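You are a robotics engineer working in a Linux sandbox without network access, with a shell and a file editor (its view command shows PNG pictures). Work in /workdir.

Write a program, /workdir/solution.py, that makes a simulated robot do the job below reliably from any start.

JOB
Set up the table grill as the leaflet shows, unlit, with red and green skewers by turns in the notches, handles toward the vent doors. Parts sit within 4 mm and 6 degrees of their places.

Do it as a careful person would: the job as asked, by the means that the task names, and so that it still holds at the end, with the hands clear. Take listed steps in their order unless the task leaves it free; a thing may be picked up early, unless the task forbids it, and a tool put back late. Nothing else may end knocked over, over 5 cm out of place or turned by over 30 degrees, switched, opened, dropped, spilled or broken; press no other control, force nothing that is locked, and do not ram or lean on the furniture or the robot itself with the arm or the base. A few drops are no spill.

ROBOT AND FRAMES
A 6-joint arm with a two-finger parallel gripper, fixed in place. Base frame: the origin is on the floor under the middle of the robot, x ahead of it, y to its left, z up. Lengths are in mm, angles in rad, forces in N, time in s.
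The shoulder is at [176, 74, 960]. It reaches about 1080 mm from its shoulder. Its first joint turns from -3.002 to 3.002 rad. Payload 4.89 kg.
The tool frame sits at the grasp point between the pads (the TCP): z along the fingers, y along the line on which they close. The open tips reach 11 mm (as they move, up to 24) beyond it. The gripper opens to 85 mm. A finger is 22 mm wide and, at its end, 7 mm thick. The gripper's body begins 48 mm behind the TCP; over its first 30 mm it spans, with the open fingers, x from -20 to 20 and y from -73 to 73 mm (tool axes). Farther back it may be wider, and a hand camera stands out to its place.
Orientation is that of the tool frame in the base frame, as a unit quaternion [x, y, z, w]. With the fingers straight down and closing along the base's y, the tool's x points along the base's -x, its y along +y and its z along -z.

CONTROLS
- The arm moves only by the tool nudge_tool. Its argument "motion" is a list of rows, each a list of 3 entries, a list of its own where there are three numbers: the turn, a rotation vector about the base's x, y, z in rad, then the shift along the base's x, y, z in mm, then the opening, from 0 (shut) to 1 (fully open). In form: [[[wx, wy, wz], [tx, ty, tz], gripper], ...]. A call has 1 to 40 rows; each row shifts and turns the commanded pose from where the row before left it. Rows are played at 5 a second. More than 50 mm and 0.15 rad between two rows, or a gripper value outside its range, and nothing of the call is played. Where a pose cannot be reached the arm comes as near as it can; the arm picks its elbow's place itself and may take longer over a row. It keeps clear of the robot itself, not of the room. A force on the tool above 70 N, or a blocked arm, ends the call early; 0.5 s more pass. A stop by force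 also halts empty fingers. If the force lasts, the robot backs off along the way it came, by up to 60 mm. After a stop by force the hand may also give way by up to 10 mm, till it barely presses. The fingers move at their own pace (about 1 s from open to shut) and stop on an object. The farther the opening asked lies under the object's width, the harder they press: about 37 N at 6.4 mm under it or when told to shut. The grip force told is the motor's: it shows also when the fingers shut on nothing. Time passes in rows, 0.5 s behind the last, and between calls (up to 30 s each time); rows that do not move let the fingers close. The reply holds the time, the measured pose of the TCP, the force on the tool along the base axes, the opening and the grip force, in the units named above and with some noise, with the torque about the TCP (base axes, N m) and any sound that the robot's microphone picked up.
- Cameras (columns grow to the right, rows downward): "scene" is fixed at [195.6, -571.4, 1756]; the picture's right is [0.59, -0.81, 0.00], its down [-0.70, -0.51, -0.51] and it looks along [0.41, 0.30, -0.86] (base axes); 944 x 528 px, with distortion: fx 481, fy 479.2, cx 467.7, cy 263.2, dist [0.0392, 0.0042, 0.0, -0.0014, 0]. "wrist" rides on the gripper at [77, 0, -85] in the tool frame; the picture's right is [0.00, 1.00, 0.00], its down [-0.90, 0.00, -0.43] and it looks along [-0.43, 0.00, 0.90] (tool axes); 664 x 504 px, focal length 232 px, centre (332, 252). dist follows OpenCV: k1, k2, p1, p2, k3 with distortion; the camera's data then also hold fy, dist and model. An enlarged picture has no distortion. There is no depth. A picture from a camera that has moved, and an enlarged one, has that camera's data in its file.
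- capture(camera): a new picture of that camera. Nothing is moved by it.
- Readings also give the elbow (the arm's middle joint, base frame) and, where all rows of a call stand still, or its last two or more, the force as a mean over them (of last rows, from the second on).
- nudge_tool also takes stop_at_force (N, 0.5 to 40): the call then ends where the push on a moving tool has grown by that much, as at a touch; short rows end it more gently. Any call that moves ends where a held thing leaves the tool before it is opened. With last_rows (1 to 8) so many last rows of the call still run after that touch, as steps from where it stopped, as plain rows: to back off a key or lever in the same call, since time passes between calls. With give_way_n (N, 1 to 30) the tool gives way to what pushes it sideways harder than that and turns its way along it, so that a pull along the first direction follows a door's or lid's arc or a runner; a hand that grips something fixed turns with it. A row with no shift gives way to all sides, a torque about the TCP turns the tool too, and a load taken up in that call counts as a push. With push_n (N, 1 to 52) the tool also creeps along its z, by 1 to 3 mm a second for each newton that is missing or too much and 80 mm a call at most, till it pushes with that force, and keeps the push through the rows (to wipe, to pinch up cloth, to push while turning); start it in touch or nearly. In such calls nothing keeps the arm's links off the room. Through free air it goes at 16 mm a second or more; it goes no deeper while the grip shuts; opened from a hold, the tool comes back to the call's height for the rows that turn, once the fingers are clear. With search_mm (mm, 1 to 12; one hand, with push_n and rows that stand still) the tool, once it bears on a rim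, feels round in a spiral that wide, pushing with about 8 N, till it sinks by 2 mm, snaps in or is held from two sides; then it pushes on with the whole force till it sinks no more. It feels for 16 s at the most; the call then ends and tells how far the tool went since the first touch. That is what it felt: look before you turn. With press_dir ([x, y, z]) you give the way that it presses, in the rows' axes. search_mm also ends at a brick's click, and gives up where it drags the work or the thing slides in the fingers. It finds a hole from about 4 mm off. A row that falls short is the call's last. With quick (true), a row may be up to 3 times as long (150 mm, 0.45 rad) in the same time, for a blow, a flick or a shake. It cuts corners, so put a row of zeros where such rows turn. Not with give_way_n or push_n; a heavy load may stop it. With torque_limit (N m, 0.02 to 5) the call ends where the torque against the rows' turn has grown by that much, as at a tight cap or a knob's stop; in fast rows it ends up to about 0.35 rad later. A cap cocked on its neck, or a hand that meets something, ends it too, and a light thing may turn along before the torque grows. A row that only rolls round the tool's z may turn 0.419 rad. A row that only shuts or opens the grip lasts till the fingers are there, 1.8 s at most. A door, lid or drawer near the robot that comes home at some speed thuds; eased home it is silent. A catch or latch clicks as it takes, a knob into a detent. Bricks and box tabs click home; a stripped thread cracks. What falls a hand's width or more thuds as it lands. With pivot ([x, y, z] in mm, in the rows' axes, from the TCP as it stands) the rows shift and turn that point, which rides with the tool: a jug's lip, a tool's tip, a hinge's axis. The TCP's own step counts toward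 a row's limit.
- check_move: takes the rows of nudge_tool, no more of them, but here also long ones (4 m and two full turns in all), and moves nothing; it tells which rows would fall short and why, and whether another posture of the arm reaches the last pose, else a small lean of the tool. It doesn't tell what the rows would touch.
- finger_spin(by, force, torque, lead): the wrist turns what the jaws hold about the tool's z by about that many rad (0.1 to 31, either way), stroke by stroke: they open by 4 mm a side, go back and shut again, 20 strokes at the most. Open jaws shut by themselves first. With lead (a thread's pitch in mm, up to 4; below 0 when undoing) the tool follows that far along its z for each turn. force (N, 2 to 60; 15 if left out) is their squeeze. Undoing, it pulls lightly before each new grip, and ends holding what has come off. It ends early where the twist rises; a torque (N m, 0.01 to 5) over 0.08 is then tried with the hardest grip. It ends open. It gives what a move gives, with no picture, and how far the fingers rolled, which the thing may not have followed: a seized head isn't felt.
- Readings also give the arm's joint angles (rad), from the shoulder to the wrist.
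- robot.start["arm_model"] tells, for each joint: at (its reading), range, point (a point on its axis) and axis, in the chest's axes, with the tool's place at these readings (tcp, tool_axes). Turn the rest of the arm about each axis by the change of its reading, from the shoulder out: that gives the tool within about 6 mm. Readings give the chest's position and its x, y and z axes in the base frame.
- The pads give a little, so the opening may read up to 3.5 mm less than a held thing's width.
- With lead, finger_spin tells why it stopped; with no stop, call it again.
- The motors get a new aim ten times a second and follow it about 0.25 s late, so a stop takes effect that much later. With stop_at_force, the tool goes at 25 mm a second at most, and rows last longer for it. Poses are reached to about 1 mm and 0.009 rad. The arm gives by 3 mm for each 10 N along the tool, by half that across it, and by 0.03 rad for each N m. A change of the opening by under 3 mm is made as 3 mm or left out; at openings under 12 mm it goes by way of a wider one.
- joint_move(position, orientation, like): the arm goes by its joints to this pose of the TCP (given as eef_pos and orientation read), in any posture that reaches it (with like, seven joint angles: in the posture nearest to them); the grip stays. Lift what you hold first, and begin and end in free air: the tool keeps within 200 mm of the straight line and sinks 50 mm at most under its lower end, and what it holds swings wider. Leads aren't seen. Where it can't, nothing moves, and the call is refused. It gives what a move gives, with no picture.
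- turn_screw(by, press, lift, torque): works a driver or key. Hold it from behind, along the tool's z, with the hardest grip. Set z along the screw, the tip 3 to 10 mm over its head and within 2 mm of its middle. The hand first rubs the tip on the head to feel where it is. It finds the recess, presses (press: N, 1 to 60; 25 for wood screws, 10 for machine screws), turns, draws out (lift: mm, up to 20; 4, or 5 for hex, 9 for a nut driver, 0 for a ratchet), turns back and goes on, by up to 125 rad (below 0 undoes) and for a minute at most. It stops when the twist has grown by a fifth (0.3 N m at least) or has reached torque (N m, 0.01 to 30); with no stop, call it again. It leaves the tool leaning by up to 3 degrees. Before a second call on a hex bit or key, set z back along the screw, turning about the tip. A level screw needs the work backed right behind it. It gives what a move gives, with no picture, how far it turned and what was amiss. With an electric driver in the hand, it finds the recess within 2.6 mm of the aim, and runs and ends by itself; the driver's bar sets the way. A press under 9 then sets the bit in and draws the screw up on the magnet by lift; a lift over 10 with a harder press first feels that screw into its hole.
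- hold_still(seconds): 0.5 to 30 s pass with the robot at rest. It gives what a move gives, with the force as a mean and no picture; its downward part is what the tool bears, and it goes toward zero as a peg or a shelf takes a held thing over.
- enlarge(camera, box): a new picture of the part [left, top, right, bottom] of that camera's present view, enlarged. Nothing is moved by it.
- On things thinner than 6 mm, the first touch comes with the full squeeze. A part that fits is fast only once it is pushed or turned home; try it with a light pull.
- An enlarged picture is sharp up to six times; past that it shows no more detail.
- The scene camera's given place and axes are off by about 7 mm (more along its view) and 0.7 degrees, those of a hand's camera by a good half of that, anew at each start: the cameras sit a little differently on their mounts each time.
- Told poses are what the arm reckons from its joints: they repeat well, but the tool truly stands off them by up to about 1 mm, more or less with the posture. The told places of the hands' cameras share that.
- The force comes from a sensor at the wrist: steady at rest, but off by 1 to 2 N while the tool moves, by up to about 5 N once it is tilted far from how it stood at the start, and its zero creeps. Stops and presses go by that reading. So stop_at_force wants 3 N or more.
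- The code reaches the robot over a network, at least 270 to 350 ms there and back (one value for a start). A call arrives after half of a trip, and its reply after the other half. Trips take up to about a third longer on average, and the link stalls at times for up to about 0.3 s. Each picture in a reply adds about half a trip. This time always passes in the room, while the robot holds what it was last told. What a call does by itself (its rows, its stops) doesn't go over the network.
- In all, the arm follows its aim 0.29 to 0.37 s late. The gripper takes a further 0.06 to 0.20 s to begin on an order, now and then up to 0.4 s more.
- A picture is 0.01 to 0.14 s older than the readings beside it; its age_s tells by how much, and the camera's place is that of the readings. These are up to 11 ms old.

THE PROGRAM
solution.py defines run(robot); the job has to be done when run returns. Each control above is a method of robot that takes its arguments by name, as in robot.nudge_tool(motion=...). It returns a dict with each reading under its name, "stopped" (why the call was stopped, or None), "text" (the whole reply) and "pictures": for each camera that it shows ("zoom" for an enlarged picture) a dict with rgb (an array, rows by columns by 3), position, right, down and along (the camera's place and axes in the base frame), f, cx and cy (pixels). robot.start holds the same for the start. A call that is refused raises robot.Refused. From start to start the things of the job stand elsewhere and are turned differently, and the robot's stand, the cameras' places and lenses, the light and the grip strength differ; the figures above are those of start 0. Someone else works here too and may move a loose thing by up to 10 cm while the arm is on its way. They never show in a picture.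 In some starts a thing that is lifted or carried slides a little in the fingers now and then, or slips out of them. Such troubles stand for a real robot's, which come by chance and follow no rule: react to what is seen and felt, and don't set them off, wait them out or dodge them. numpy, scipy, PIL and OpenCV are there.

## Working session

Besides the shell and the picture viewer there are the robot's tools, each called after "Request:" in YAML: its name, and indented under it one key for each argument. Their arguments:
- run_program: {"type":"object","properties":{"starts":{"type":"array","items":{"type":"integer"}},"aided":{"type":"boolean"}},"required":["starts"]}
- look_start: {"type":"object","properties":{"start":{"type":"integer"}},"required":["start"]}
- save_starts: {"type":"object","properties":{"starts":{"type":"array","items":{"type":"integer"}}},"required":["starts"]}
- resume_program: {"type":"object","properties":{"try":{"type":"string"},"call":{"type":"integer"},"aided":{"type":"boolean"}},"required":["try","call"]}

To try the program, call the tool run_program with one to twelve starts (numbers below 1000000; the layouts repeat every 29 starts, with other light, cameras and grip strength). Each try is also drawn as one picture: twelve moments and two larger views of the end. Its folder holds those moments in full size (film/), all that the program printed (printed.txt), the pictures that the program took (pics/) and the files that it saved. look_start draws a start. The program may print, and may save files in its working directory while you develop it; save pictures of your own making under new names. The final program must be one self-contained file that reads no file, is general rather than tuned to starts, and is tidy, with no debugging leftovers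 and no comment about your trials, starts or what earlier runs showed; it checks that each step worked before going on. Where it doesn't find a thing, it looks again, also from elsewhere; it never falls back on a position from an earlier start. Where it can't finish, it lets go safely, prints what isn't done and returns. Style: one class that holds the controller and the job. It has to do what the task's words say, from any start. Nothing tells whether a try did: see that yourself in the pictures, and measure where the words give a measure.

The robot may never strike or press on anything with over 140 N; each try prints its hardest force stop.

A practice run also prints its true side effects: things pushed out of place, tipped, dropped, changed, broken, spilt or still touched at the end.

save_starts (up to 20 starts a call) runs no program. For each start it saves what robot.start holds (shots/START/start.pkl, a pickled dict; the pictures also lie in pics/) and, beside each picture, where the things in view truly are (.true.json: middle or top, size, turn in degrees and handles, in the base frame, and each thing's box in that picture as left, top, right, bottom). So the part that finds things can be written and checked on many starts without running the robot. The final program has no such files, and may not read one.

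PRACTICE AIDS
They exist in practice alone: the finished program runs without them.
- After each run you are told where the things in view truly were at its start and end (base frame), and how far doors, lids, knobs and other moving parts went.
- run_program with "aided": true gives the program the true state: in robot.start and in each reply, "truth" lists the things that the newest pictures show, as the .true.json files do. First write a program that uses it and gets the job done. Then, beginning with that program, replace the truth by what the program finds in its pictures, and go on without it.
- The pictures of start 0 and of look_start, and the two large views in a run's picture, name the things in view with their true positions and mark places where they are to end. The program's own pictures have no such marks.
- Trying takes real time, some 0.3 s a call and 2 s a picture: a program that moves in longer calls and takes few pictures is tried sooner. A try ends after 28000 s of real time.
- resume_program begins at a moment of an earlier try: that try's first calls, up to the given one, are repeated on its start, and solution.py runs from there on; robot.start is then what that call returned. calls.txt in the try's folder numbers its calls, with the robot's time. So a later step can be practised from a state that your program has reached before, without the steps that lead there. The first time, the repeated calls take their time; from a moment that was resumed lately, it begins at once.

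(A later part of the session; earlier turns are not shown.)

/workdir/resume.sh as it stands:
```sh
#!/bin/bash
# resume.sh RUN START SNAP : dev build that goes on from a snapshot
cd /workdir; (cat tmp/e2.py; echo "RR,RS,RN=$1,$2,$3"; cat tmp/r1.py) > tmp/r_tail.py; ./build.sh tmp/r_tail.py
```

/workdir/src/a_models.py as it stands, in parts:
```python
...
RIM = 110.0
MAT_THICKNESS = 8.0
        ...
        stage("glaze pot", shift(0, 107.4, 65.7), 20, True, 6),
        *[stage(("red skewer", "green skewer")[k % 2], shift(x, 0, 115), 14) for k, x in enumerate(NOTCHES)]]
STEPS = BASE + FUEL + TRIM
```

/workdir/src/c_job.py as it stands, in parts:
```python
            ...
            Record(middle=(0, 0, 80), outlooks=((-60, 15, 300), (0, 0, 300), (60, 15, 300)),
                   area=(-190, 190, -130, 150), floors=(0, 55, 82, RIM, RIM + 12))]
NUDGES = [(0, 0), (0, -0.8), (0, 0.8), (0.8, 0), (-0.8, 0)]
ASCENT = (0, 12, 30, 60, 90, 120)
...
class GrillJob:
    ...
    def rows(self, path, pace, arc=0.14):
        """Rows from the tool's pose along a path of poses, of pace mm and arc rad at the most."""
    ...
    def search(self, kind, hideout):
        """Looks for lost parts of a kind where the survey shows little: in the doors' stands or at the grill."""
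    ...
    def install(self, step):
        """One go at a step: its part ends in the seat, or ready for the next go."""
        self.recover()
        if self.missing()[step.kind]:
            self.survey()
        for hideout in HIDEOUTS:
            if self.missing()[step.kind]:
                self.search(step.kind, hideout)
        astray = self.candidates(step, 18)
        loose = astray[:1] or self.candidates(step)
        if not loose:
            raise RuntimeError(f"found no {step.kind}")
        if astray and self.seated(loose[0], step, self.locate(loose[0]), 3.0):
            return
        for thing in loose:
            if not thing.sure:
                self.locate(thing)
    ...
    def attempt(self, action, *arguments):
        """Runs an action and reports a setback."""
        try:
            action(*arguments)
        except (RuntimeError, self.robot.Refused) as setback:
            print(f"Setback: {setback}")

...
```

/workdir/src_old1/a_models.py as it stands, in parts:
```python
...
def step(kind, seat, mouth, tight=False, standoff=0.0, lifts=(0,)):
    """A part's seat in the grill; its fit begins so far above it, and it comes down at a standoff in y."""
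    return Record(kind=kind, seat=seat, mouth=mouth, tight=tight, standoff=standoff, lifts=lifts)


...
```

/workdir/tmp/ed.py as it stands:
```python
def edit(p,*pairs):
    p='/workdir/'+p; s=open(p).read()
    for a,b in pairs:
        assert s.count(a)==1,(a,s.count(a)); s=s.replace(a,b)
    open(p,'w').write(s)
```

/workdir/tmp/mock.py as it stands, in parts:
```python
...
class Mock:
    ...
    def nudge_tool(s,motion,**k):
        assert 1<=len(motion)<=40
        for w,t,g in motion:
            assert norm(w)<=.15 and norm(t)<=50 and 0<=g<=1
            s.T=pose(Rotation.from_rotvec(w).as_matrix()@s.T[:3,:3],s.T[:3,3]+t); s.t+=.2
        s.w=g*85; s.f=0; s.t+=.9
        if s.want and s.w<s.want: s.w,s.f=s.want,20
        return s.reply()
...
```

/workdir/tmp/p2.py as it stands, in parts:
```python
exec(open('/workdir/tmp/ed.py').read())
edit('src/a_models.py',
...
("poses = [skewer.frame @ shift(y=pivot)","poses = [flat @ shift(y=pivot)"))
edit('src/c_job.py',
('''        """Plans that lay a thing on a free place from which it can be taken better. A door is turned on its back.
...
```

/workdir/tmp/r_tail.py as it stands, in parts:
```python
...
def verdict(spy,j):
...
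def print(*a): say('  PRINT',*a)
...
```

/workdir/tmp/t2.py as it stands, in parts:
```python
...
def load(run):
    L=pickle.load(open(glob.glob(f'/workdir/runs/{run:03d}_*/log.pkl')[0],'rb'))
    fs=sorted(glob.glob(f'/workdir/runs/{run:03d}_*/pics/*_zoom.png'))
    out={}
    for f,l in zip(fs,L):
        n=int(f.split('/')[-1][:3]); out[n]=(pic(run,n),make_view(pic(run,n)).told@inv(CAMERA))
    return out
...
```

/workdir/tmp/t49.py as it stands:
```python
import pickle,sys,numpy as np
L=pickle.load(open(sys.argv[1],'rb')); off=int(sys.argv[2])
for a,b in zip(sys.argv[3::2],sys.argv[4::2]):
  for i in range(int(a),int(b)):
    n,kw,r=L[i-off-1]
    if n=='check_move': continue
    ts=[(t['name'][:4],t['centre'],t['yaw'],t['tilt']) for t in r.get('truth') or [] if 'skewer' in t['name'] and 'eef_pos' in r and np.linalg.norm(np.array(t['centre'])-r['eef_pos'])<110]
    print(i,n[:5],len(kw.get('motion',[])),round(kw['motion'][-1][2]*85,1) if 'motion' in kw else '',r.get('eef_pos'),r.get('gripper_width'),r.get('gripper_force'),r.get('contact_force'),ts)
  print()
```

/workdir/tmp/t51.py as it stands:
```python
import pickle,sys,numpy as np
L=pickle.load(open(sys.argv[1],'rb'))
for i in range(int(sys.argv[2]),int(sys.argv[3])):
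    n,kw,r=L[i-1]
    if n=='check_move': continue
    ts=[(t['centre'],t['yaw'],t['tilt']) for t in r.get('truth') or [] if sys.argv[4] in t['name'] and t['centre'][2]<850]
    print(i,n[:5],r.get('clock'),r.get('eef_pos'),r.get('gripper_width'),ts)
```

```bash
cd /workdir; cat > tmp/t52.py <<'EOF'
import pickle,glob,numpy as np
n=0;rows=[]
for f in sorted(glob.glob('/workdir/runs/0[123]*/log.pkl')):
    L=pickle.load(open(f,'rb')); prev=None
    for i,(a,kw,r) in enumerate(L):
        if a!='nudge_tool': continue
        mv=sum(np.linalg.norm(m[1]) for m in kw['motion']); c=kw['motion'][-1][2]*85
        if mv<1 and 7.5<c<8.3 and prev and prev['gripper_width']>14 and prev.get('truth') and r.get('truth'):
            e=np.array(prev['eef_pos'])
            A=[t for t in prev['truth'] if 'skewer' in t['name'] and np.linalg.norm(np.array(t['centre'])-e)<90]
            if A:
                t=min(A,key=lambda t:abs(np.linalg.norm(np.array(t['centre'])[:2]-e[:2])-74))
                B=[u for u in r['truth'] if u['name']==t['name']]
                if B:
                    u=min(B,key=lambda u:np.linalg.norm(np.array(u['centre'])-t['centre']))
                    d=np.linalg.norm(np.array(u['centre'])-t['centre']); n+=1
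                    if d>3 or u['tilt']%180>4: print(f[14:-8],i+1,t['name'],t['centre'],u['centre'],u['yaw']-t['yaw'],u['tilt'],r['gripper_width'],r['gripper_force'],'z',e[2],'F',prev['contact_force'],r['contact_force'])
                    rows.append(e[2]-t['centre'][2])
        prev=r
print(n,np.percentile(rows,[0,5,25,50,75,95,100]))
EOF
python3 tmp/t52.py; python3 tmp/t51.py runs/036_start119/log.pkl 392 406 leek | cut -c1-200;  python3 tmp/t49.py runs/036_start119/log.pkl 0 392 404 | cut -c1-200
```

```text
033_start54 604 tuna skewer [525.0, -252.0, 758.0] [525.0, -252.0, 758.0] 0.0 90 7.2 0.0 z 775.2 F [2.0, 0.2, -1.1] [2.4, 0.3, -1.2]
033_start54 631 tuna skewer [525.0, -251.0, 758.0] [525.0, -251.0, 758.0] 0.0 90 9.2 0.0 z 775.8 F [2.7, 0.1, -1.9] [2.7, -0.4, -2.0]
033_start54 655 tuna skewer [525.0, -251.0, 758.0] [525.0, -251.0, 758.0] 0.0 90 8.5 0.1 z 775.9 F [1.0, 0.1, -1.0] [1.1, -0.1, -0.8]
033_start54 697 tuna skewer [525.0, -251.0, 758.0] [525.0, -251.0, 758.0] 0.0 90 8.5 0.0 z 773.7 F [1.1, 0.3, -0.4] [1.9, 0.5, -1.3]
033_start54 732 tuna skewer [525.0, -251.0, 758.0] [525.0, -251.0, 758.0] 0.0 90 7.6 0.1 z 777.5 F [0.9, -0.2, -1.5] [1.2, 0.2, -1.3]
034_start54 105 tuna skewer [659.0, -150.0, 851.0] [659.0, -150.0, 851.0] -1.0 131 8.8 12.5 z 903.7 F [-1.5, 0.4, 1.4] [-1.7, 1.2, 1.5]
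034_start54 165 tuna skewer [651.0, -152.0, 858.0] [651.0, -152.0, 858.0] 0.0 158 8.5 0.1 z 907.7 F [-1.3, -0.1, 0.4] [-1.2, -0.5, 0.9]
034_start54 221 tuna skewer [651.0, -152.0, 858.0] [651.0, -152.0, 858.0] -1.0 159 9.2 0.6 z 903.7 F [-0.3, 0.6, 0.7] [-0.3, 0.5, 0.8]
034_start54 499 tuna skewer [577.0, -321.0, 758.0] [577.0, -321.0, 758.0] 0.0 90 7.2 0.0 z 776.6 F [2.6, 0.7, -1.1] [2.5, 0.8, -1.0]
036_start112 462 leek skewer [476.0, -437.0, 758.0] [569.0, -576.0, 796.0] 10.0 28 9.2 0.0 z 778.5 F [0.1, -0.1, 1.5] [0.2, 0.0, 1.3]
230 [15.7   19.245 19.9   20.5   20.9   21.6   52.7  ]
392 nudge 734.9 [312.2, -521.3, 842.5] 28.7 [([363.0, -573.0, 758.0], -135.0, 0), ([329.0, -607.0, 758.0], -135.0, 0)]
393 nudge 736.5 [311.0, -522.0, 820.1] 28.7 [([363.0, -573.0, 758.0], -135.0, 0), ([329.0, -607.0, 758.0], -135.0, 0)]
394 nudge 739.2 [311.3, -522.6, 779.2] 28.7 [([363.0, -573.0, 758.0], -135.0, 0), ([329.0, -607.0, 758.0], -135.0, 0)]
395 nudge 740.9 [311.3, -522.6, 779.3] 8.9 [([363.0, -573.0, 758.0], -135.0, 0), ([329.0, -607.0, 758.0], -135.0, 0)]
396 nudge 742.2 [311.3, -522.6, 779.3] 8.9 [([363.0, -573.0, 758.0], -135.0, 0), ([329.0, -607.0, 758.0], -135.0, 0)]
397 nudge 743.5 [311.3, -522.6, 779.3] 8.9 [([363.0, -573.0, 758.0], -135.0, 0), ([329.0, -607.0, 758.0], -135.0, 0)]
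398 nudge 745.0 [311.3, -522.6, 779.3] 8.9 [([363.0, -573.0, 758.0], -135.0, 0), ([329.0, -607.0, 758.0], -135.0, 0)]
399 nudge 746.5 [311.3, -522.6, 779.3] 8.9 [([363.0, -573.0, 758.0], -135.0, 0), ([329.0, -607.0, 758.0], -135.0, 0)]
400 nudge 747.9 [311.3, -522.6, 779.3] 8.9 [([363.0, -573.0, 758.0], -135.0, 0), ([329.0, -607.0, 758.0], -135.0, 0)]
401 nudge 749.2 [311.3, -522.6, 779.3] 8.9 [([363.0, -573.0, 758.0], -135.0, 0), ([329.0, -607.0, 758.0], -135.0, 0)]
402 nudge 750.6 [311.2, -522.1, 804.4] 5.6 [([362.0, -573.0, 758.0], -134.0, 0), ([329.0, -607.0, 758.0], -135.0, 0)]
404 nudge 754.3 [291.7, -593.9, 1069.2] 5.6 [([362.0, -573.0, 758.0], -134.0, 0), ([329.0, -607.0, 758.0], -135.0, 0)]
405 nudge 756.6 [291.7, -594.0, 1069.2] 84.8 [([362.0, -573.0, 758.0], -134.0, 0), ([329.0, -607.0, 758.0], -135.0, 0)]
392 nudge 2 29.0 [312.2, -521.3, 842.5] 28.7 0.0 [-0.4, 0.4, 0.5] []
393 nudge 3 29.0 [311.0, -522.0, 820.1] 28.7 0.0 [-0.2, 0.6, 1.1] [('leek', [363.0, -573.0, 758.0], -135.0, 0), ('leek', [329.0, -607.0, 758.0], -135.0, 0)]
394 nudge 9 29.0 [311.3, -522.6, 779.2] 28.7 0.0 [-0.5, 0.0, 0.9] [('leek', [363.0, -573.0, 758.0], -135.0, 0), ('leek', [329.0, -607.0, 758.0], -135.0, 0)]
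395 nudge 2 8.2 [311.3, -522.6, 779.3] 8.9 2.3 [-0.5, 0.0, 1.0] [('leek', [363.0, -573.0, 758.0], -135.0, 0), ('leek', [329.0, -607.0, 758.0], -135.0, 0)]
396 nudge 2 7.9 [311.3, -522.6, 779.3] 8.9 2.4 [-0.6, 0.0, 0.8] [('leek', [363.0, -573.0, 758.0], -135.0, 0), ('leek', [329.0, -607.0, 758.0], -135.0, 0)]
397 nudge 2 7.6 [311.3, -522.6, 779.3] 8.9 2.4 [-0.6, -0.4, 1.0] [('leek', [363.0, -573.0, 758.0], -135.0, 0), ('leek', [329.0, -607.0, 758.0], -135.0, 0)]
398 nudge 2 7.3 [311.3, -522.6, 779.3] 8.9 3.2 [-0.4, -0.1, 1.2] [('leek', [363.0, -573.0, 758.0], -135.0, 0), ('leek', [329.0, -607.0, 758.0], -135.0, 0)]
399 nudge 2 7.0 [311.3, -522.6, 779.3] 8.9 3.4 [-0.2, -0.1, 0.8] [('leek', [363.0, -573.0, 758.0], -135.0, 0), ('leek', [329.0, -607.0, 758.0], -135.0, 0)]
400 nudge 2 6.7 [311.3, -522.6, 779.3] 8.9 3.8 [-0.5, -0.2, 0.9] [('leek', [363.0, -573.0, 758.0], -135.0, 0), ('leek', [329.0, -607.0, 758.0], -135.0, 0)]
401 nudge 2 6.4 [311.3, -522.6, 779.3] 8.9 5.9 [-0.4, -0.2, 0.8] [('leek', [363.0, -573.0, 758.0], -135.0, 0), ('leek', [329.0, -607.0, 758.0], -135.0, 0)]
402 nudge 4 6.4 [311.2, -522.1, 804.4] 5.6 0.0 [-0.4, 0.4, 0.0] [('leek', [362.0, -573.0, 758.0], -134.0, 0), ('leek', [329.0, -607.0, 758.0], -135.0, 0)]
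```

```bash
cd /workdir; cp solution.py tmp/dev_r036.py; cat > solution.py <<'EOF'
import numpy as np
def run(robot):
    def show(tag,r):
        e=np.array(r['eef_pos'])
        print(tag,r['clock'],r['gripper_width'],r['gripper_force'],[(t['centre'],t['yaw'],t['tilt']) for t in r.get('truth') or [] if 'leek' in t['name'] and t['centre'][2]<850 or t['centre'][2]>880])
    def jaws(w,n=2): return robot.nudge_tool(motion=[[[0,0,0],[0,0,0],w/85]]*n)
    show('start',robot.start)
    for k in range(4):
        show('shut',jaws(8.2)); show('open',jaws(29))
EOF
```

```text
(no output)
```

Request:
resume_program:
  try: "036_start112"
  call: 461
  aided: true

```text
start 112: the program ran to its end; ended at 888 s after 8 calls; force stops 0; side effects: none; picture: runs/037_start112/film.png
truly, at the start (base frame, mm): table grill middle [713.0, -146.0, 803.0], turned -136.0 degrees; ash pan middle [998.0, 123.0, 759.0], turned -46.0 degrees; fire grate middle [885.0, 21.0, 759.0], turned -46.0 degrees; glaze pot middle [710.0, 100.0, 774.0], turned -67.0 degrees; charcoal log middle [458.0, -170.0, 761.0], turned -167.0 degrees; charcoal log middle [412.0, -215.0, 761.0], turned -167.0 degrees; charcoal log middle [366.0, -260.0, 761.0], turned -167.0 degrees; charcoal log middle [320.0, -304.0, 761.0], turned -167.0 degrees; vent door middle [828.0, 268.0, 747.0], turned -177.0 degrees; vent door middle [799.0, 189.0, 775.0], turned -136.0 degrees; notched rail middle [579.0, -8.0, 759.0], turned -136.0 degrees; notched rail middle [593.0, -37.0, 759.0], turned 47.0 degrees; tuna skewer middle [596.0, -276.0, 758.0], turned -136.0 degrees; leek skewer middle [492.0, -377.0, 758.0], turned -136.0 degrees; tuna skewer middle [561.0, -310.0, 758.0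], turned -136.0 degrees; leek skewer middle [476.0, -437.0, 758.0], turned -141.0 degrees
truly, at the end (base frame, mm): table grill middle [713.0, -146.0, 803.0], turned -136.0 degrees; glaze pot middle [771.0, -206.0, 840.0], turned -104.0 degrees; charcoal log middle [752.0, -102.0, 816.0], turned 124.0 degrees; charcoal log middle [668.0, -184.0, 816.0], turned 124.0 degrees; vent door middle [590.0, -105.0, 800.0], turned -136.0 degrees; vent door middle [675.0, -22.0, 800.0], turned -136.0 degrees; notched rail middle [664.0, -95.0, 859.0], turned -136.0 degrees; notched rail middle [728.0, -161.0, 859.0], turned 44.0 degrees; tuna skewer middle [596.0, -276.0, 758.0], turned -136.0 degrees; leek skewer middle [721.0, -72.0, 864.0], turned -136.0 degrees; tuna skewer middle [748.0, -45.0, 864.0], turned -136.0 degrees; leek skewer middle [629.0, -678.0, 750.0], turned -46.0 degrees; tuna skewer middle [694.0, -99.0, 864.0], turned -136.0 degrees; leek skewer middle [423.0, -444.0, 758.0], turned -136.0 degrees; grey heat board middle [682.0, -114.0, 755.0], turned -136.0 degrees
start 874.0 28.4 0.0 [([476.0, -437.0, 758.0], -141.0, 0)]
shut 875.7 9.2 0.0 [([569.0, -576.0, 796.0], -131.0, 28)]
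open 877.4 29.2 0.1 [([629.0, -678.0, 750.0], -46.0, 90)]
shut 879.1 8.4 0.0 [([629.0, -678.0, 750.0], -46.0, 90)]
open 880.9 29.2 0.1 [([629.0, -678.0, 750.0], -46.0, 90)]
shut 882.6 8.8 0.1 [([629.0, -678.0, 750.0], -46.0, 90)]
open 884.5 28.8 0.1 [([629.0, -678.0, 750.0], -46.0, 90)]
shut 886.3 7.6 0.1 [([629.0, -678.0, 750.0], -46.0, 90)]
open 888.0 28.8 0.1 [([629.0, -678.0, 750.0], -46.0, 90)]
```

```bash
cd /workdir; cat > solution.py <<'EOF'
import numpy as np
from scipy.spatial.transform import Rotation as R
def run(robot):
    rng=np.random.default_rng(1)
    def sk(r): return min((t for t in r['truth'] if 'leek' in t['name']),key=lambda t:np.linalg.norm(np.array(t['centre'])-(476,-437,758)),default=None)
    def jaws(w,n=2): return robot.nudge_tool(motion=[[[0,0,0],[0,0,0],w/85]]*n)
    r=robot.hold_still(seconds=1); ax=R.from_quat(r['orientation']).as_matrix(); e0=np.array(r['eef_pos']); off=np.zeros(3); W=[]
    for k in range(250):
        r=jaws(8.2); t=sk(r); W.append((r['gripper_width'],r['gripper_force']))
        if t is None or np.linalg.norm(np.array(t['centre'])-(476,-437,758))>12 or t['tilt']>5: print('EVENT',k,off.round(1),W[-1],t and (t['centre'],t['yaw'],t['tilt'])); break
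        r=jaws(29,1)
        s=(-1)**k*rng.uniform(0,1.5); off=ax[:,1]*s+np.array([0,0,rng.uniform(-1.2,1.2)])
        d=e0+off-np.array(r['eef_pos'])
        r=robot.nudge_tool(motion=[[[0,0,0],d.tolist(),29/85]])
    print(k,W[:12],t and t['centre'])
EOF
```

```text
(no output)
```

Request:
resume_program:
  try: "036_start112"
  call: 461
  aided: true

```text
start 112: the program ran to its end; ended at 1978 s after 751 calls; force stops 0; side effects: none; picture: runs/038_start112/film.png
truly, at the start (base frame, mm): table grill middle [713.0, -146.0, 803.0], turned -136.0 degrees; ash pan middle [998.0, 123.0, 759.0], turned -46.0 degrees; fire grate middle [885.0, 21.0, 759.0], turned -46.0 degrees; glaze pot middle [710.0, 100.0, 774.0], turned -67.0 degrees; charcoal log middle [458.0, -170.0, 761.0], turned -167.0 degrees; charcoal log middle [412.0, -215.0, 761.0], turned -167.0 degrees; charcoal log middle [366.0, -260.0, 761.0], turned -167.0 degrees; charcoal log middle [320.0, -304.0, 761.0], turned -167.0 degrees; vent door middle [828.0, 268.0, 747.0], turned -177.0 degrees; vent door middle [799.0, 189.0, 775.0], turned -136.0 degrees; notched rail middle [579.0, -8.0, 759.0], turned -136.0 degrees; notched rail middle [593.0, -37.0, 759.0], turned 47.0 degrees; tuna skewer middle [596.0, -276.0, 758.0], turned -136.0 degrees; leek skewer middle [492.0, -377.0, 758.0], turned -136.0 degrees; tuna skewer middle [561.0, -310.0, 758.0], turned -136.0 degrees; leek skewer middle [476.0, -437.0, 758.0], turned -141.0 degrees
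truly, at the end (base frame, mm): table grill middle [713.0, -146.0, 803.0], turned -136.0 degrees; glaze pot middle [771.0, -206.0, 840.0], turned -104.0 degrees; charcoal log middle [752.0, -102.0, 816.0], turned 123.0 degrees; charcoal log middle [668.0, -184.0, 816.0], turned 123.0 degrees; vent door middle [590.0, -105.0, 800.0], turned -136.0 degrees; vent door middle [676.0, -22.0, 800.0], turned -136.0 degrees; notched rail middle [664.0, -95.0, 859.0], turned -136.0 degrees; notched rail middle [728.0, -161.0, 859.0], turned 44.0 degrees; tuna skewer middle [596.0, -276.0, 758.0], turned -136.0 degrees; leek skewer middle [721.0, -72.0, 864.0], turned -136.0 degrees; tuna skewer middle [748.0, -45.0, 864.0], turned -136.0 degrees; leek skewer middle [478.0, -437.0, 758.0], turned -141.0 degrees; tuna skewer middle [694.0, -99.0, 864.0], turned -136.0 degrees; leek skewer middle [423.0, -444.0, 758.0], turned -136.0 degrees; grey heat board middle [682.0, -114.0, 755.0], turned -136.0 degrees
249 [(9.2, 0.1), (9.2, 0.7), (8.8, 2.3), (8.8, 1.5), (9.2, 2.1), (8.8, 2.1), (8.8, 1.9), (8.8, 2.4), (8.8, 2.8), (8.8, 2.5), (8.8, 2.1), (8.8, 2.3)] [478.0, -437.0, 758.0]
```

```bash
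cd /workdir; cat > tmp/edit_a.py <<'EOF'
exec(open('tmp/ed.py').read())
edit('src/c_job.py',
("""                   area=(-190, 190, -130, 150), floors=(0, 55, 82, RIM, RIM + 12))]
""","""                   area=(-190, 190, -130, 150), floors=(0, 55, 82, RIM, RIM + 12)),
            *[Record(middle=(x, 280, 0), outlooks=((-30, 25, 340), (30, 25, 340)),
                     area=(x - 190, x + 190, 170, 430), floors=(-MAT_THICKNESS,)) for x in (430, -430)]]
"""),
("""\"\"\"Looks for lost parts of a kind where the survey shows little: in the doors' stands or at the grill.\"\"\"""",
 """\"\"\"Looks for lost parts where the survey shows little: in the doors' stands, at the grill, behind the board.\"\"\""""),
("""                self.search(step.kind, hideout)
""","""                self.attempt(self.search, step.kind, hideout)
"""))
EOF
python3 tmp/edit_a.py; ls runs/036_start112/snap05*; ./resume.sh 36 112 577
```

```text
runs/036_start112/snap0535.pkl
runs/036_start112/snap0548.pkl
runs/036_start112/snap0577.pkl
1799 solution.py
```

Request:
resume_program:
  try: "036_start112"
  call: 577
  aided: true

```text
start 112: the program ran to its end; ended at 1419 s after 146 calls; force stops 0; side effects: none; picture: runs/039_start112/film.png
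truly, at the start (base frame, mm): table grill middle [713.0, -146.0, 803.0], turned -136.0 degrees; ash pan middle [998.0, 123.0, 759.0], turned -46.0 degrees; fire grate middle [885.0, 21.0, 759.0], turned -46.0 degrees; glaze pot middle [710.0, 100.0, 774.0], turned -67.0 degrees; charcoal log middle [458.0, -170.0, 761.0], turned -167.0 degrees; charcoal log middle [412.0, -215.0, 761.0], turned -167.0 degrees; charcoal log middle [366.0, -260.0, 761.0], turned -167.0 degrees; charcoal log middle [320.0, -304.0, 761.0], turned -167.0 degrees; vent door middle [828.0, 268.0, 747.0], turned -177.0 degrees; vent door middle [799.0, 189.0, 775.0], turned -136.0 degrees; notched rail middle [579.0, -8.0, 759.0], turned -136.0 degrees; notched rail middle [593.0, -37.0, 759.0], turned 47.0 degrees; tuna skewer middle [596.0, -276.0, 758.0], turned -136.0 degrees; leek skewer middle [492.0, -377.0, 758.0], turned -136.0 degrees; tuna skewer middle [561.0, -310.0, 758.0], turned -136.0 degrees; leek skewer middle [476.0, -437.0, 758.0], turned -141.0 degrees
truly, at the end (base frame, mm): table grill middle [713.0, -146.0, 803.0], turned -136.0 degrees; ash pan middle [697.0, -129.0, 787.0], turned -136.0 degrees; fire grate middle [696.0, -129.0, 809.0], turned -136.0 degrees; glaze pot middle [771.0, -206.0, 840.0], turned -104.0 degrees; charcoal log middle [752.0, -102.0, 816.0], turned 121.0 degrees; charcoal log middle [668.0, -184.0, 816.0], turned 121.0 degrees; charcoal log middle [724.0, -73.0, 816.0], turned 121.0 degrees; charcoal log middle [640.0, -154.0, 816.0], turned 121.0 degrees; vent door middle [590.0, -105.0, 800.0], turned -136.0 degrees; vent door middle [675.0, -22.0, 800.0], turned -136.0 degrees; notched rail middle [664.0, -95.0, 859.0], turned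 -136.0 degrees; notched rail middle [728.0, -161.0, 859.0], turned 44.0 degrees; tuna skewer middle [640.0, -152.0, 864.0], turned -136.0 degrees; leek skewer middle [723.0, -74.0, 864.0], turned -136.0 degrees; tuna skewer middle [748.0, -45.0, 864.0], turned -136.0 degrees; leek skewer middle [612.0, -178.0, 864.0], turned 44.0 degrees
```

```bash
cd /workdir; cut -c1-220 runs/039_start112/dev.txt | grep -v "regard\| grill 0" | head -70
```

```text
[578 t1127] INSTALL green skewer [95.  0.]
[593 t1146]  stock 
[602 t1178]  search_grill []
[611 t1197]  search_grill []
[617 t1214]  search_grill [(array([428.86, 368.65,   1.8 ,  -4.82,  91.85,   2.15]), np.float64(0.55))]
[623 t1228]  locate [428.97 368.44   1.87   1.18 -89.46   5.06] 0.45
[623 t1228]  plan c5.0 w19 lean 8/54 roll -0.3/0.2 in 10.0 out 1.2@23 lift 0 at [428.97 368.44   1.87]
[626 t1236]  approach 0.53 [-0.13  0.44  0.11  0.28  0.05  0.28]
[631 t1247]  picked width 20.0 cmd 18.2 N 6.1
[636 t1257]  lower False 25 went [  0.3   0.4 -25. ] F [-0.7, 1.6, 0.2] thing [340.32  70.47  14.14  -9.41 -36.07 -28.95]
[641 t1266] INSTALL green skewer [95.  0.]
[647 t1276]  locate [347.07  65.6   10.     0.     0.   -33.5 ] 0.69
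[647 t1276]  plan c2.0 w9 lean 0/0 roll 0.5/0.3 in 6.0 out 5.0@19 lift 0 at [347.07  65.6   10.  ]
[650 t1284]  approach 0.72 [-0.24  0.54 -0.32 -0.38 -0.02  0.  ]
[659 t1301]  picked width 8.8 cmd 7.0 N 13.5
[669 t1315]  lower False 19.3 went [ -0.4  -0.2 -18.3] F [1.4, 0.7, 3.7] thing [ 94.14  -0.15 113.91   0.     0.     0.32]
[674 t1322]  seated green skewer 1 True 0.7 [-0.08  0.14  0.03 -0.   -0.01 -0.06]
[683 t1337]  seated vent door 3 True 0.5 [ 0.34  0.87  0.82  2.06  0.13 -0.13]
[683 t1337]  seated vent door 3 True 0.62 [-0.76 -1.48  1.36 -0.04  0.62 -0.25]
[683 t1337]  seated rail 3 True 0.74 [-0.12 -0.46  0.15  1.57 -0.16 -0.08]
[683 t1337]  seated rail 3 True 0.79 [-0.2   0.16  0.48  0.46 -0.02  0.02]
[683 t1337]  seated glaze pot 3 True 0.61 [ 0.58  0.2   1.16  0.5  -0.62  0.7 ]
[683 t1337]  seated red skewer 3 True 0.64 [-0.76 -2.06  0.83 -0.82 -0.91  0.48]
[683 t1337]  seated green skewer 3 False 0.69 [-0.03 -2.83  2.01 -0.28  0.44 -0.05]
[683 t1337]  seated red skewer 3 True 0.68 [ 0.1  -2.21  2.16 -0.43 -0.41 -0.13]
[683 t1337]  seated green skewer 3 True 0.63 [-0.28 -1.61  2.47 -0.24  0.27  0.04]
[683 t1337]  seated red skewer 3 True 0.63 [-0.37 -1.73  2.5  -0.24  0.94  0.01]
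[683 t1337]  seated green skewer 3 False 0.62 [-0.33 -2.41  2.18 -0.35 -0.16 -0.09]
[683 t1337] INSTALL green skewer [-57.   0.]
[689 t1353]  locate [-57.23  -1.55 116.35  -0.12   1.17   0.03] 0.75
[689 t1353]  seated green skewer 2 False 0.75 [ 0.01 -2.1   2.22 -0.18  0.75  0.1 ]
[689 t1353]  plan c2.0 w9 lean 1/0 roll 0.5/0.5 in 7.0 out 5.0@19 lift 0 at [-56.99  -2.1  117.22]
[692 t1366]  approach 0.75 [-0.32 -0.29 -0.06 -0.4  -0.18 -0.12]
[701 t1381]  picked width 8.8 cmd 7.0 N 14.1
[710 t1392]  lower False 19.8 went [  0.1   0.9 -18.3] F [-0.7, 0.2, 3.7] thing [-57.62   0.93 114.39  -0.04   0.11   0.17]
[715 t1400]  seated green skewer 1 True 0.7 [-0.04  1.89  0.04 -0.    0.   -0.09]
[715 t1400] INSTALL green skewer [95.  0.]
[721 t1410]  locate [ 94.95  -1.37 115.93  -0.14  -0.39  -0.01] 0.73
[721 t1410]  seated green skewer 2 True 0.73 [ 0.16 -0.95  1.04 -0.15 -0.23  0.01]
  PRINT The grill is set up.
grill error [-0.3 -0.7  1.6]
VERDICT ash 1.8 | fir 1.1 | log 1.4 | log 1.0 | log 1.4 | log 0.8 | ven 0.5 | ven 1.1 | rai 0.7 | rai 1.2 | gla 1.1 | red 2.1 | gre 2.2 | red 1.3 | gre 1.1 | red 1.5 | gre 1.8
```

View /workdir/runs/039_start112/film.png

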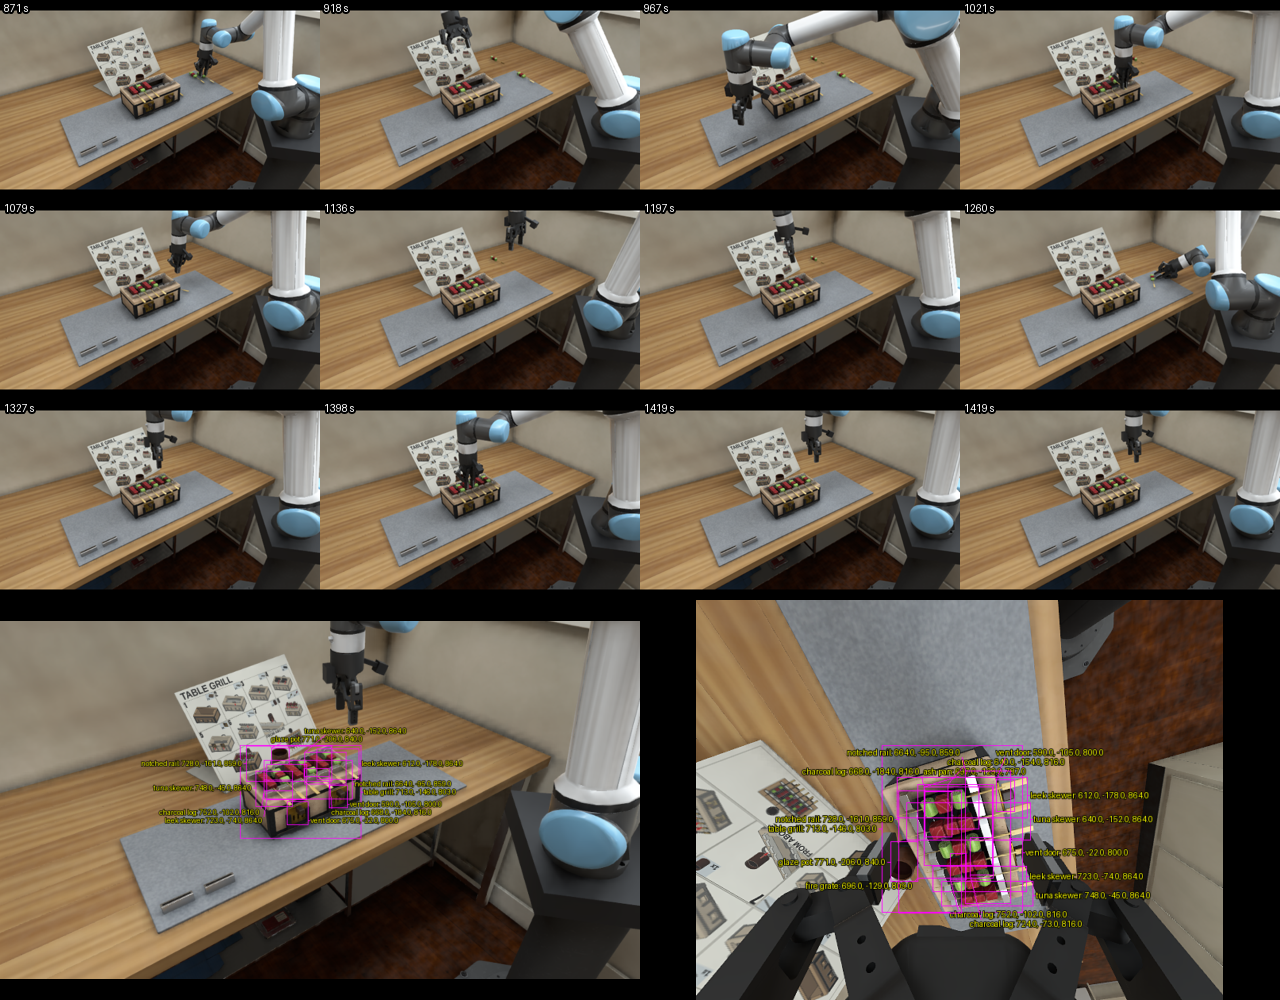

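```bash
cd /workdir; cat > tmp/t53.py <<'EOF'
import glob,re,pickle,numpy as np
np.set_printoptions(precision=2,suppress=True,linewidth=200)
for d in sorted(glob.glob('/workdir/runs/02[1-5]_*')+glob.glob('/workdir/runs/03[3-9]_*')):
    try: T=open(d+'/dev.txt').read(); V=pickle.load(open(d+'/verdict.pkl','rb'))
    except Exception: continue
    A=np.array([np.fromstring(m,sep=' ') for m in re.findall(r'seated \w+ skewer 3 \w+ [\d.]+ \[(.*?)\]',T)])
    B=np.array([np.fromstring(m,sep=' ') for m in re.findall(r'seated \w+ skewer 1 \w+ [\d.]+ \[(.*?)\]',T)])
    R=np.array([np.fromstring(m,sep=' ') for m in re.findall(r'seated rail 3 \w+ [\d.]+ \[(.*?)\]',T)])
    if not len(A) or not len(B): continue
    tr=np.array([v[2] for v in V if 'skewer' in v[0]])
    print(d[14:],'3v',A[:,:3].mean(0),'1v',B[:,1].mean().round(1),'rail',R[:,1:3].mean(0),'truth',tr.mean(0),re.findall(r'grill error (.*)',T)[0],'false',len(re.findall(r'skewer 3 False',T)))
EOF
python3 tmp/t53.py; grep -n "def offset" -A14 src/b_vision.py
```

```text
021_start59 3v [-0.29 -1.58  1.65] 1v 0.7 rail [-0.11  0.6 ] truth [-0.4  -0.71  1.  ] [ 1.4 -1.   2. ] false 0
021_start61 3v [ 0.46 -0.72  0.88] 1v 0.1 rail [-0.65 -0.08] truth [0.64 0.05 1.  ] [-1.1  0.7  1.4] false 0
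021_start63 3v [-0.02 -0.91  1.12] 1v 0.6 rail [-0.7  0. ] truth [-0.41 -0.26  1.  ] [-0.5  0.5  1.2] false 0
021_start67 3v [ 0.11 -0.69  0.77] 1v 0.8 rail [-0.77  0.18] truth [-0.24  0.07  1.  ] [-0.2 -1.   0.9] false 0
021_start71 3v [ 0.02 -1.08  1.17] 1v 1.0 rail [-0.38  0.25] truth [-0.14 -0.39  1.  ] [ 0.3 -1.   1. ] false 0
022_start58 3v [-0.17 -1.05  1.09] 1v 0.6 rail [-0.29  0.14] truth [-0.07 -0.8   1.  ] [ 0.5 -0.7  1.7] false 0
022_start60 3v [-0.33 -0.8   0.92] 1v 0.8 rail [-0.16 -0.21] truth [ 0.05 -0.25  1.  ] [ 1.2 -1.2  0.8] false 0
022_start62 3v [-0.15 -1.52  1.28] 1v 0.5 rail [-0.48  0.14] truth [-0.31 -1.24  1.  ] [ 1.1 -1.1  1.8] false 0
022_start64 3v [ 0.47 -0.71  0.94] 1v 0.9 rail [-0.06  0.07] truth [ 0.2  -0.87  1.  ] [ 0.5 -1.2  1.6] false 0
022_start65 3v [-0.26 -1.49  1.76] 1v 0.7 rail [-0.36  0.76] truth [ 0.15 -0.05  1.  ] [-0.2  1.   1.4] false 0
022_start66 3v [-0.07 -1.36  1.35] 1v 0.6 rail [-0.56  0.45] truth [-0.6  -0.65  1.  ] [ 1.2 -0.2  1.4] false 0
022_start68 3v [-0.09 -1.24  1.72] 1v 0.9 rail [-0.65  0.74] truth [0.09 0.19 1.  ] [0.6 0.4 0.5] false 0
022_start70 3v [-0.43 -1.15  1.48] 1v 0.8 rail [0.14 0.  ] truth [-0.29 -0.11  1.  ] [-0.5  1.3  1.6] false 0
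022_start72 3v [-0.24 -0.83  1.08] 1v 1.1 rail [-0.6  0.1] truth [ 0.13 -1.07  1.  ] [ 0.5 -0.8  1.4] false 0
022_start76 3v [ 0.36 -1.21  1.72] 1v 1.1 rail [-0.01  0.5 ] truth [1.01 0.32 1.  ] [ 0.3 -1.7  0.8] false 0
025_start104 3v [ 0.07 -1.43  1.54] 1v 1.0 rail [ 0.21 -0.51] truth [0.28 0.32 1.  ] [0.9 0.3 0.8] false 0
025_start87 3v [-0.32 -0.73  1.05] 1v 0.8 rail [-0.71  0.24] truth [-0.39 -0.46  1.  ] [ 0.7 -1.3  0.9] false 0
025_start94 3v [-0.1  -1.35  1.6 ] 1v 0.7 rail [-0.43  0.46] truth [ 0.38 -0.44  1.  ] [0.8 0.7 1.6] false 0
025_start98 3v [-0.1  -0.76  0.68] 1v 0.7 rail [-0.24  0.  ] truth [ 0.06 -0.32  1.  ] [-1.1 -0.8  1.1] false 0
033_start57 3v [-0.05 -1.54  1.39] 1v 0.5 rail [0.11 0.04] truth [-0.43  0.14  1.  ] [ 0.2 -2.1  1.1] false 0
033_start83 3v [ 0.01 -1.03  1.1 ] 1v 0.8 rail [-0.28  0.17] truth [-0.15 -0.71  1.  ] [ 1.8 -0.5  1.5] false 0
033_start86 3v [-0.01 -1.32  1.31] 1v 0.8 rail [-0.46  0.39] truth [-0.74  0.15  1.  ] [-0.5  0.8  1.2] false 0
035_start54 3v [ 0.21 -1.8   1.68] 1v 0.4 rail [ 0.22 -0.07] truth [ 0.43 -0.34  1.  ] [0.  0.9 1.7] false 0
036_start115 3v [ 0.35 -1.91  1.19] 1v 0.3 rail [-0.05  0.51] truth [ 0.39 -0.46  1.  ] [-1.1 -0.4  0.8] false 1
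036_start117 3v [-0.26 -0.31  1.46] 1v 1.8 rail [-0.43  0.73] truth [-0.21  0.21  1.  ] [ 0.4 -1.5  1.4] false 0
036_start119 3v [-0.55 -1.38  1.63] 1v 1.0 rail [-0.33  0.35] truth [0.51 0.05 1.  ] [0.3 0.6 0.6] false 1
036_start121 3v [-0.24 -1.33  1.97] 1v 1.1 rail [-0.37  0.65] truth [-0.28 -0.18  1.  ] [ 0.2 -0.8  0.9] false 1
036_start124 3v [ 0.26 -1.    1.25] 1v 0.4 rail [-0.54  0.15] truth [ 0.11 -0.17  1.  ] [-0.5  1.7  0.8] false 0
039_start112 3v [-0.28 -2.14  2.02] 1v 1.0 rail [-0.15  0.32] truth [-0.79 -0.39  1.  ] [-0.3 -0.7  1.6] false 2
284:def offset(shape, frame, other):
285-    """Millimetres and degrees by which a model at one pose is off another."""
286-    twin = nearest_twin(shape, frame, other)
287-    degrees = apart(twin, other)[1]
288-    if shape.axle is not None:
289-        degrees = np.degrees(np.arccos(np.clip(twin[:3, shape.axle] @ other[:3, shape.axle], -1, 1)))
290-    return norm(carry(twin, shape.middle) - carry(other, shape.middle)), degrees
291-
292-
293-def overlap(a, b, margin=0.0):
294-    """Whether two things that were seen would have to share their room, or two doors their plate."""
295-    margin += 4 * (a.shape is b.shape is MODELS["vent door"])
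296-    into = inv(b.frame) @ a.frame
297-    if norm(carry(into, a.shape.middle) - b.shape.middle) > a.shape.radius + b.shape.radius + margin:
298-        return False
```

```bash
cd /workdir; sed -i 's/shift(x, 0, 115), 14)/shift(x, 0, 116), 13)/' src/a_models.py; grep -n "116" src/a_models.py; grep -n "115" tmp/mock.py; awk -F'[][ ]' '$2>=50 && $2<=80' runs/036_start117/dev.txt | grep -v "regard\| grill 0" | cut -c1-200;  awk -F'[][ ]' '$2>=570 && $2<=690' runs/036_start117/dev.txt | grep -v "regard\| grill 0" | cut -c1-200; python3 tmp/t49.py runs/036_start117/log.pkl 0 60 68
```

```text
536:        *[stage(("red skewer", "green skewer")[k % 2], shift(x, 0, 116), 13) for k, x in enumerate(NOTCHES)]]
[54 t120]  lower True 87.1 went [  0.4  -0.4 -84.7] F [-0.4, -0.3, -3.1] thing [   0.44   -0.34   28.77   -0.13    0.01 -179.9 ]
[59 t127]  seated ash pan 1 True 0.83 [ 0.53 -0.13  0.12  0.04 -0.    0.  ]
[59 t127] INSTALL fire grate [0. 0.]
[59 t127]  plan c2.0 w12 lean 0/0 roll -1.3/-0.0 in 7.1 out 5.0@22 lift 0 at [-239.95   24.05   -0.  ]
[62 t132]  approach 0.64 [-0.39 -0.19 -0.04  0.08 -0.07  0.12]
[67 t143]    SETBACK the fingers didn't get the fire grate
[67 t143] INSTALL fire grate [0. 0.]
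[80 t167]  locate [-322.28   17.96   -0.      0.      0.    -91.96] 0.79
[80 t167]  plan c2.2 w12 lean 0/0 roll -1.1/-0.0 in 7.1 out 5.0@22 lift 0 at [-322.28   17.96   -0.  ]
[570 t1036]  lower True 19.5 went [ -0.2   0.6 -17.5] F [-0.7, 0.1, -0.1] thing [ 18.74   0.87 115.57   0.46   0.     0.11]
[575 t1044]  seated green skewer 1 True 0.73 [-0.22  2.3   0.02 -0.01  0.01  0.86]
[575 t1044] INSTALL red skewer [57.  0.]
[581 t1056]  locate [174.68  59.23  10.     0.    -0.     0.17] 0.69
[581 t1056]  SHOVE red skewer 4.1 [174.68  59.23  10.     0.    -0.     0.17] [174.68  59.23  10.     0.    -0.    25.17] lean 20
[588 t1083] INSTALL red skewer [57.  0.]
[596 t1096]  locate [168.39  56.47   7.76  26.97 -84.94  26.47] 0.48
[603 t1114]  locate [167.84  55.88  10.     0.    -0.    32.67] 0.8
[603 t1114]  SHOVE red skewer 7.3 [167.84  55.88  10.     0.    -0.    32.67] [172.73  60.8   10.     0.    -0.    57.67] lean 20
[610 t1143] INSTALL red skewer [57.  0.]
[617 t1155]  locate [167.01  55.63   8.12  36.83 -79.99  43.02] 0.6
[635 t1198]  locate [167.58  57.05   6.87  -0.92  -2.41  50.16] 0.65
[635 t1198]    SETBACK found no way to take the red skewer
[635 t1198] INSTALL red skewer [57.  0.]
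[641 t1213]  locate [166.91  56.18  10.     0.    -0.    50.75] 0.67
[641 t1213]  plan c2.2 w9 lean 0/0 roll -1.3/-0.1 in 6.0 out 5.0@19 lift 0 at [166.91  56.18  10.  ]
[645 t1223]  approach 0.82 [-0.15 -0.63 -1.03 -0.77 -0.16 -0.03]
[652 t1236]  picked width 8.4 cmd 7.6 N 14.3
[662 t1250]  lower False 19.4 went [  0.4   0.5 -17.6] F [-0.9, -0.8, 3.3] thing [ 57.32   0.21 115.51   0.46  -0.11  -0.01]
[667 t1258]  seated red skewer 1 True 0.68 [ 0.03  0.91  0.01 -0.01  0.    0.59]
[667 t1258] INSTALL green skewer [95.  0.]
[667 t1258]  plan c2.1 w9 lean 0/0 roll -0.6/-0.2 in 6.0 out 5.0@19 lift 0 at [415.35  59.04  10.  ]
[670 t1263]  approach 0.69 [-0.56  0.13 -0.4  -0.55  0.05  0.22]
[680 t1280]  picked width 8.8 cmd 7.0 N 7.2
[690 t1294]  lower False 19.0 went [  0.4   0.4 -17.6] F [-0.7, -0.1, 2.6] thing [ 95.46   0.78 114.66   0.23   0.34  -0.01]
61 nudge 18 85.0 [752.9, 360.5, 848.6] 85.2 0.0 [0.2, -0.2, 0.5] []
62 enlar 0  None None None None []
63 nudge 2 32.0 [752.9, 360.4, 848.7] 31.6 0.0 [0.1, -0.2, 0.4] []
64 nudge 3 32.0 [752.2, 361.0, 824.1] 31.6 0.0 [-0.4, 0.0, -0.5] []
65 nudge 9 32.0 [752.4, 360.9, 782.7] 31.6 0.3 [0.2, -0.2, -0.3] []
66 nudge 2 8.0 [752.5, 360.9, 782.9] 7.2 0.0 [-0.1, -0.3, -0.1] []
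67 nudge 2 32.0 [752.5, 360.9, 782.9] 32.4 0.0 [0.0, -0.2, -0.2] []
```

```bash
cd /workdir; cat tmp/t46.py; sed -n 1,322p src/b_vision.py | sed -n '150,283p'
```

```text
exec(open("t26.py").read().rsplit("if __name__",1)[0])
def G(T): return six(inv(j.grill)@T).round().tolist()
def show(): print([(t.kind[:3],carry(inv(j.grill)@t.frame,t.shape.middle).round().tolist(),'pitch',round(90-slant(t.frame[:3,1])),'x',round(t.frame[2,0],2),round(t.score,2)) for t in j.things if 'skewer' in t.kind and not t.step])
P=callpics(33,54)
def views(a,b): return [make_view(cpic(33,54,c),j.mount,85) for c in P if a<c<=b]
def loc(th,a,b):
    V=itertools.cycle(views(a,b)); j.look=lambda *a: next(V); j.locate(th)
j=restore(33,54,579); j.take_stock(views(579,595)); show()
th=[t for t in j.things if t.kind=='red skewer' and not t.step and carry(inv(j.grill),t.frame[:3,3])[1]<0][0]
for a,b in ((568,575),(613,620),(640,647),(706,713)): loc(th,a,b); print(G(th.frame),round(th.frame[2,0],2),round(th.score,2))
print(j.seating(th,STEPS[13],j.others(th))); t=time.time(); p=j.staging(th,STEPS[13],j.others(th))[0]; print(time.time()-t,p and (p.cost,p.entry,p.exit,G(p.goal.frame),slant(-(p.goal.frame@p.grip.held)[:3,2])))
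j=restore(33,54,403); j.side=30; j.take_stock(views(403,419)); show()
th=[t for t in j.things if t.kind=='red skewer' and abs(t.frame[2,1])>.3][0]; loc(th,419,425); show()
print(j.seating(th,STEPS[13],j.others(th)),[p and (p.cost,p.entry) for p in j.staging(th,STEPS[13],j.others(th))]); s=j.shoving(th,STEPS[13],j.others(th)); print(s and (G(s.path[0]),G(s.path[-1]),slant(-s.path[0][:3,2]),s.cost))
                rows = jacobian(points, slope, pose(axes[:3, :3], carry(axes, change[:3])))
                normal += rows.T @ (rows * weight[:, None])
                gradient += rows.T @ (weight * miss)
            change = change - np.linalg.solve(normal, gradient)
            frame = axes @ twist(change) @ inv(axes) @ start
    return frame


def agreement(shape, frame, views, covers):
    """0 to 1: how well the pictures show the model at this pose, by its edges and its colours."""
    covers = [(shape.solid, frame, 0.6), *covers]
    hits, tinted = [], []
    for view in views:
        found = match(view, shape.edges, frame, covers, 1.0)
        if found is not None:
            hits += list(found.trust * np.exp(-(found.offset / np.hypot(1.0, 0.8 / found.scale)) ** 2))
        if len(shape.spots):
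            spots = carry(frame, shape.spots)
            pixels = project(view, spots).round().astype(int)
            tinted += [tints(view)[shape.colours[i]][pixels[i, 1], pixels[i, 0]]
                       for i in np.flatnonzero(in_sight(view, spots, covers))]
    edge_share = sum(hits) / (len(hits) + 10)
    return edge_share * (0.4 + 0.6 * np.mean(tinted)) if tinted else edge_share


# ---------------------------------------------------------------- searching a top

BINS = 12
LATTICE = np.array(list(itertools.product(np.linspace(-0.8, 0.8, 5), repeat=3)))


def make_chart(views, ground, area, cell=2.5, masked=(), margin=135):
    """The pictures laid on the level planes over an area (x0, x1, y0, y1) of the ground frame."""
    rim = int(margin / cell)
    size = np.array([(area[1] - area[0]) / cell, (area[3] - area[2]) / cell], int) + 1
    masks = [view.free.copy() for view in views]
    for mask, view in zip(masks, views):
        for bodies, frame in masked:
            blank(mask, view, bodies, frame)
    return Record(views=views, masks=masks, ground=ground, cell=cell, size=size, rim=rim, layers={},
                  corner=np.array(area[::2], float))


def layer(chart, height):
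    """Maps (0 to 255) of the edges by direction and of the colours, for things at this height."""
    if height not in chart.layers:
        size = tuple(int(n) for n in chart.size + 2 * chart.rim)
        fine, cell = (2 * size[0], 2 * size[1]), chart.cell / 2
        origin = chart.corner - chart.rim * chart.cell - cell / 2
        grid = np.array([[cell, 0, origin[0]], [0, cell, origin[1]], [0, 0, height], [0, 0, 1]])
        maps, count = {}, np.full(size[::-1], 0.02, np.float32)
        for view, mask in zip(chart.views, chart.masks):
            lens = np.array([[view.f, 0, view.centre[0]], [0, view.f, view.centre[1]], [0, 0, 1]])
            warp = lens @ (inv(view.camera) @ chart.ground @ grid)[:3]
            lay = functools.partial(cv2.warpPerspective, M=warp, dsize=fine,
                                    flags=cv2.INTER_LINEAR | cv2.WARP_INVERSE_MAP)
            shrink = functools.partial(cv2.resize, dsize=size, interpolation=cv2.INTER_AREA)
            pixels = cell * view.f / max(view.camera[2, 3] - chart.ground[2, 3] - height, 50)
            image = lay(cv2.GaussianBlur(view.image, (0, 0), max(0.3, 0.45 * pixels)))
            dx, dy = (cv2.Sobel(image, cv2.CV_32F, k, 1 - k, scale=1 / 8) for k in (1, 0))
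            xx, xy, yy = (cv2.transform(a * b, np.ones((1, 3))) for a, b in ((dx, dx), (dx, dy), (dy, dy)))
            strength = np.clip(np.sqrt(xx + yy) / (7 * min(1, pixels) ** 0.7) - 0.3, 0, 1)
            angle = np.arctan2(2 * xy, xx - yy) / 2
            valid = shrink(lay(mask).astype(np.float32))
            count += valid
            for k in range(BINS):
                off = np.abs((angle - np.float32((k / BINS - 0.5) * np.pi)) % np.float32(np.pi) - np.float32(np.pi / 2))
                answer = cv2.dilate(strength * np.clip(1.6 - off * 4, 0, 1), np.ones((3, 3)))
                maps[k] = maps.get(k, 0) + valid * shrink(answer)
            for name, tint in tints(view).items():
                maps[name] = maps.get(name, 0) + valid * shrink(lay(tint).astype(np.float32))
        chart.layers[height] = {key: cv2.convertScaleAbs((total + 0.005) / count, alpha=255)
                                for key, total in maps.items()}
    return chart.layers[height]


def template(shape, rest):
    """The level edges and the coloured spots of a resting model that show from above."""
    def shown(points, slack):
        eyes = [carry(inv(rest), (300 * x, 300 * y, 2000)) for x in SIDES for y in SIDES]
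        return ~np.any([hides(shape.solid, carry(inv(rest), points), eye, slack) for eye in eyes], axis=0)
    points, along, usable = outline(shape.edges, rest, 1e5 * UP)
    keep = np.flatnonzero(usable & (np.abs(along[:, 2]) < 0.7) & shown(points, 0.6))
    keep = keep[np.linspace(0, len(keep) - 1, min(len(keep), 72)).astype(int)]
    spots = carry(rest, shape.spots)
    lit = np.flatnonzero(shown(spots, 2)) if len(spots) else []
    return points[keep], np.arctan2(along[keep, 0], -along[keep, 1]), spots[lit], [shape.colours[i] for i in lit]


def sweep(shape, chart, count, floors=(0,), variants=1, taken=()):
    """The likeliest free places of a model that rests on one of the floors, with some variants of each."""
    width, height = chart.size
    step = np.clip(np.degrees(2 * chart.cell / shape.radius), 2, 10)
    guesses = []
    for floor, rest in itertools.product(floors, shape.rests):
        rest = shift(z=floor) @ rest
        rest = shift(*-carry(rest, shape.middle)[:2]) @ rest
        points, normals, spots, colours = template(shape, rest)
        places = np.vstack([points, spots])
        layers = [layer(chart, 8 * round((z - 4) / 8) + 4) for z in places[:, 2]]
        for yaw in np.arange(0, shape.span, step):
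            cells = np.clip(np.round(carry(turn("z", yaw), places)[:, :2] / chart.cell).astype(int) + chart.rim,
                            0, 2 * chart.rim)
            keys = [*np.round((normals + np.radians(yaw)) * BINS / np.pi).astype(int) % BINS, *colours]
            totals = np.zeros((2, height, width), np.uint16)
            for index, ((i, j), key, maps) in enumerate(zip(cells, keys, layers)):
                totals[int(index >= len(points))] += maps[key][j:j + height, i:i + width]
            score = totals[0] / np.float32(255 * len(points))
            if colours:
                score *= 0.3 + totals[1] * np.float32(0.7 / 255 / len(colours))
            peaks = np.flatnonzero((score >= cv2.dilate(score, np.ones((5, 5)))) & (score > 0.5 * score.max()))
            for peak in peaks[np.argsort(-score.flat[peaks])[:3 * count + 6]]:
                place = chart.corner + chart.cell * np.array([peak % width, peak // width])
                guesses.append((score.flat[peak], place, yaw, rest))
    groups = []
    for score, place, yaw, rest in sorted(guesses, key=lambda guess: -guess[0])[:1500]:
        guess = Record(shape=shape, score=score, frame=chart.ground @ shift(*place) @ turn("z", yaw) @ rest)
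        group = next((group for group in groups if overlap(guess, group[0], 14)), None)
        if group is None:
            if len(groups) == count:
                break
            if not any(overlap(guess, thing) for thing in taken):
                groups.append([guess])
        elif len(group) < variants and all(mm > 7 or degrees > 10 for mm, degrees in
                                           (offset(shape, guess.frame, other.frame) for other in group)):
            group.append(guess)
    return [guess for group in groups for guess in group]


def nearest_twin(shape, frame, other):
    """The pose that puts the model where frame does and is turned the least from other."""
    return max((frame @ twin for twin in shape.twins), key=lambda t: (t[:3, :3] * other[:3, :3]).sum())
```

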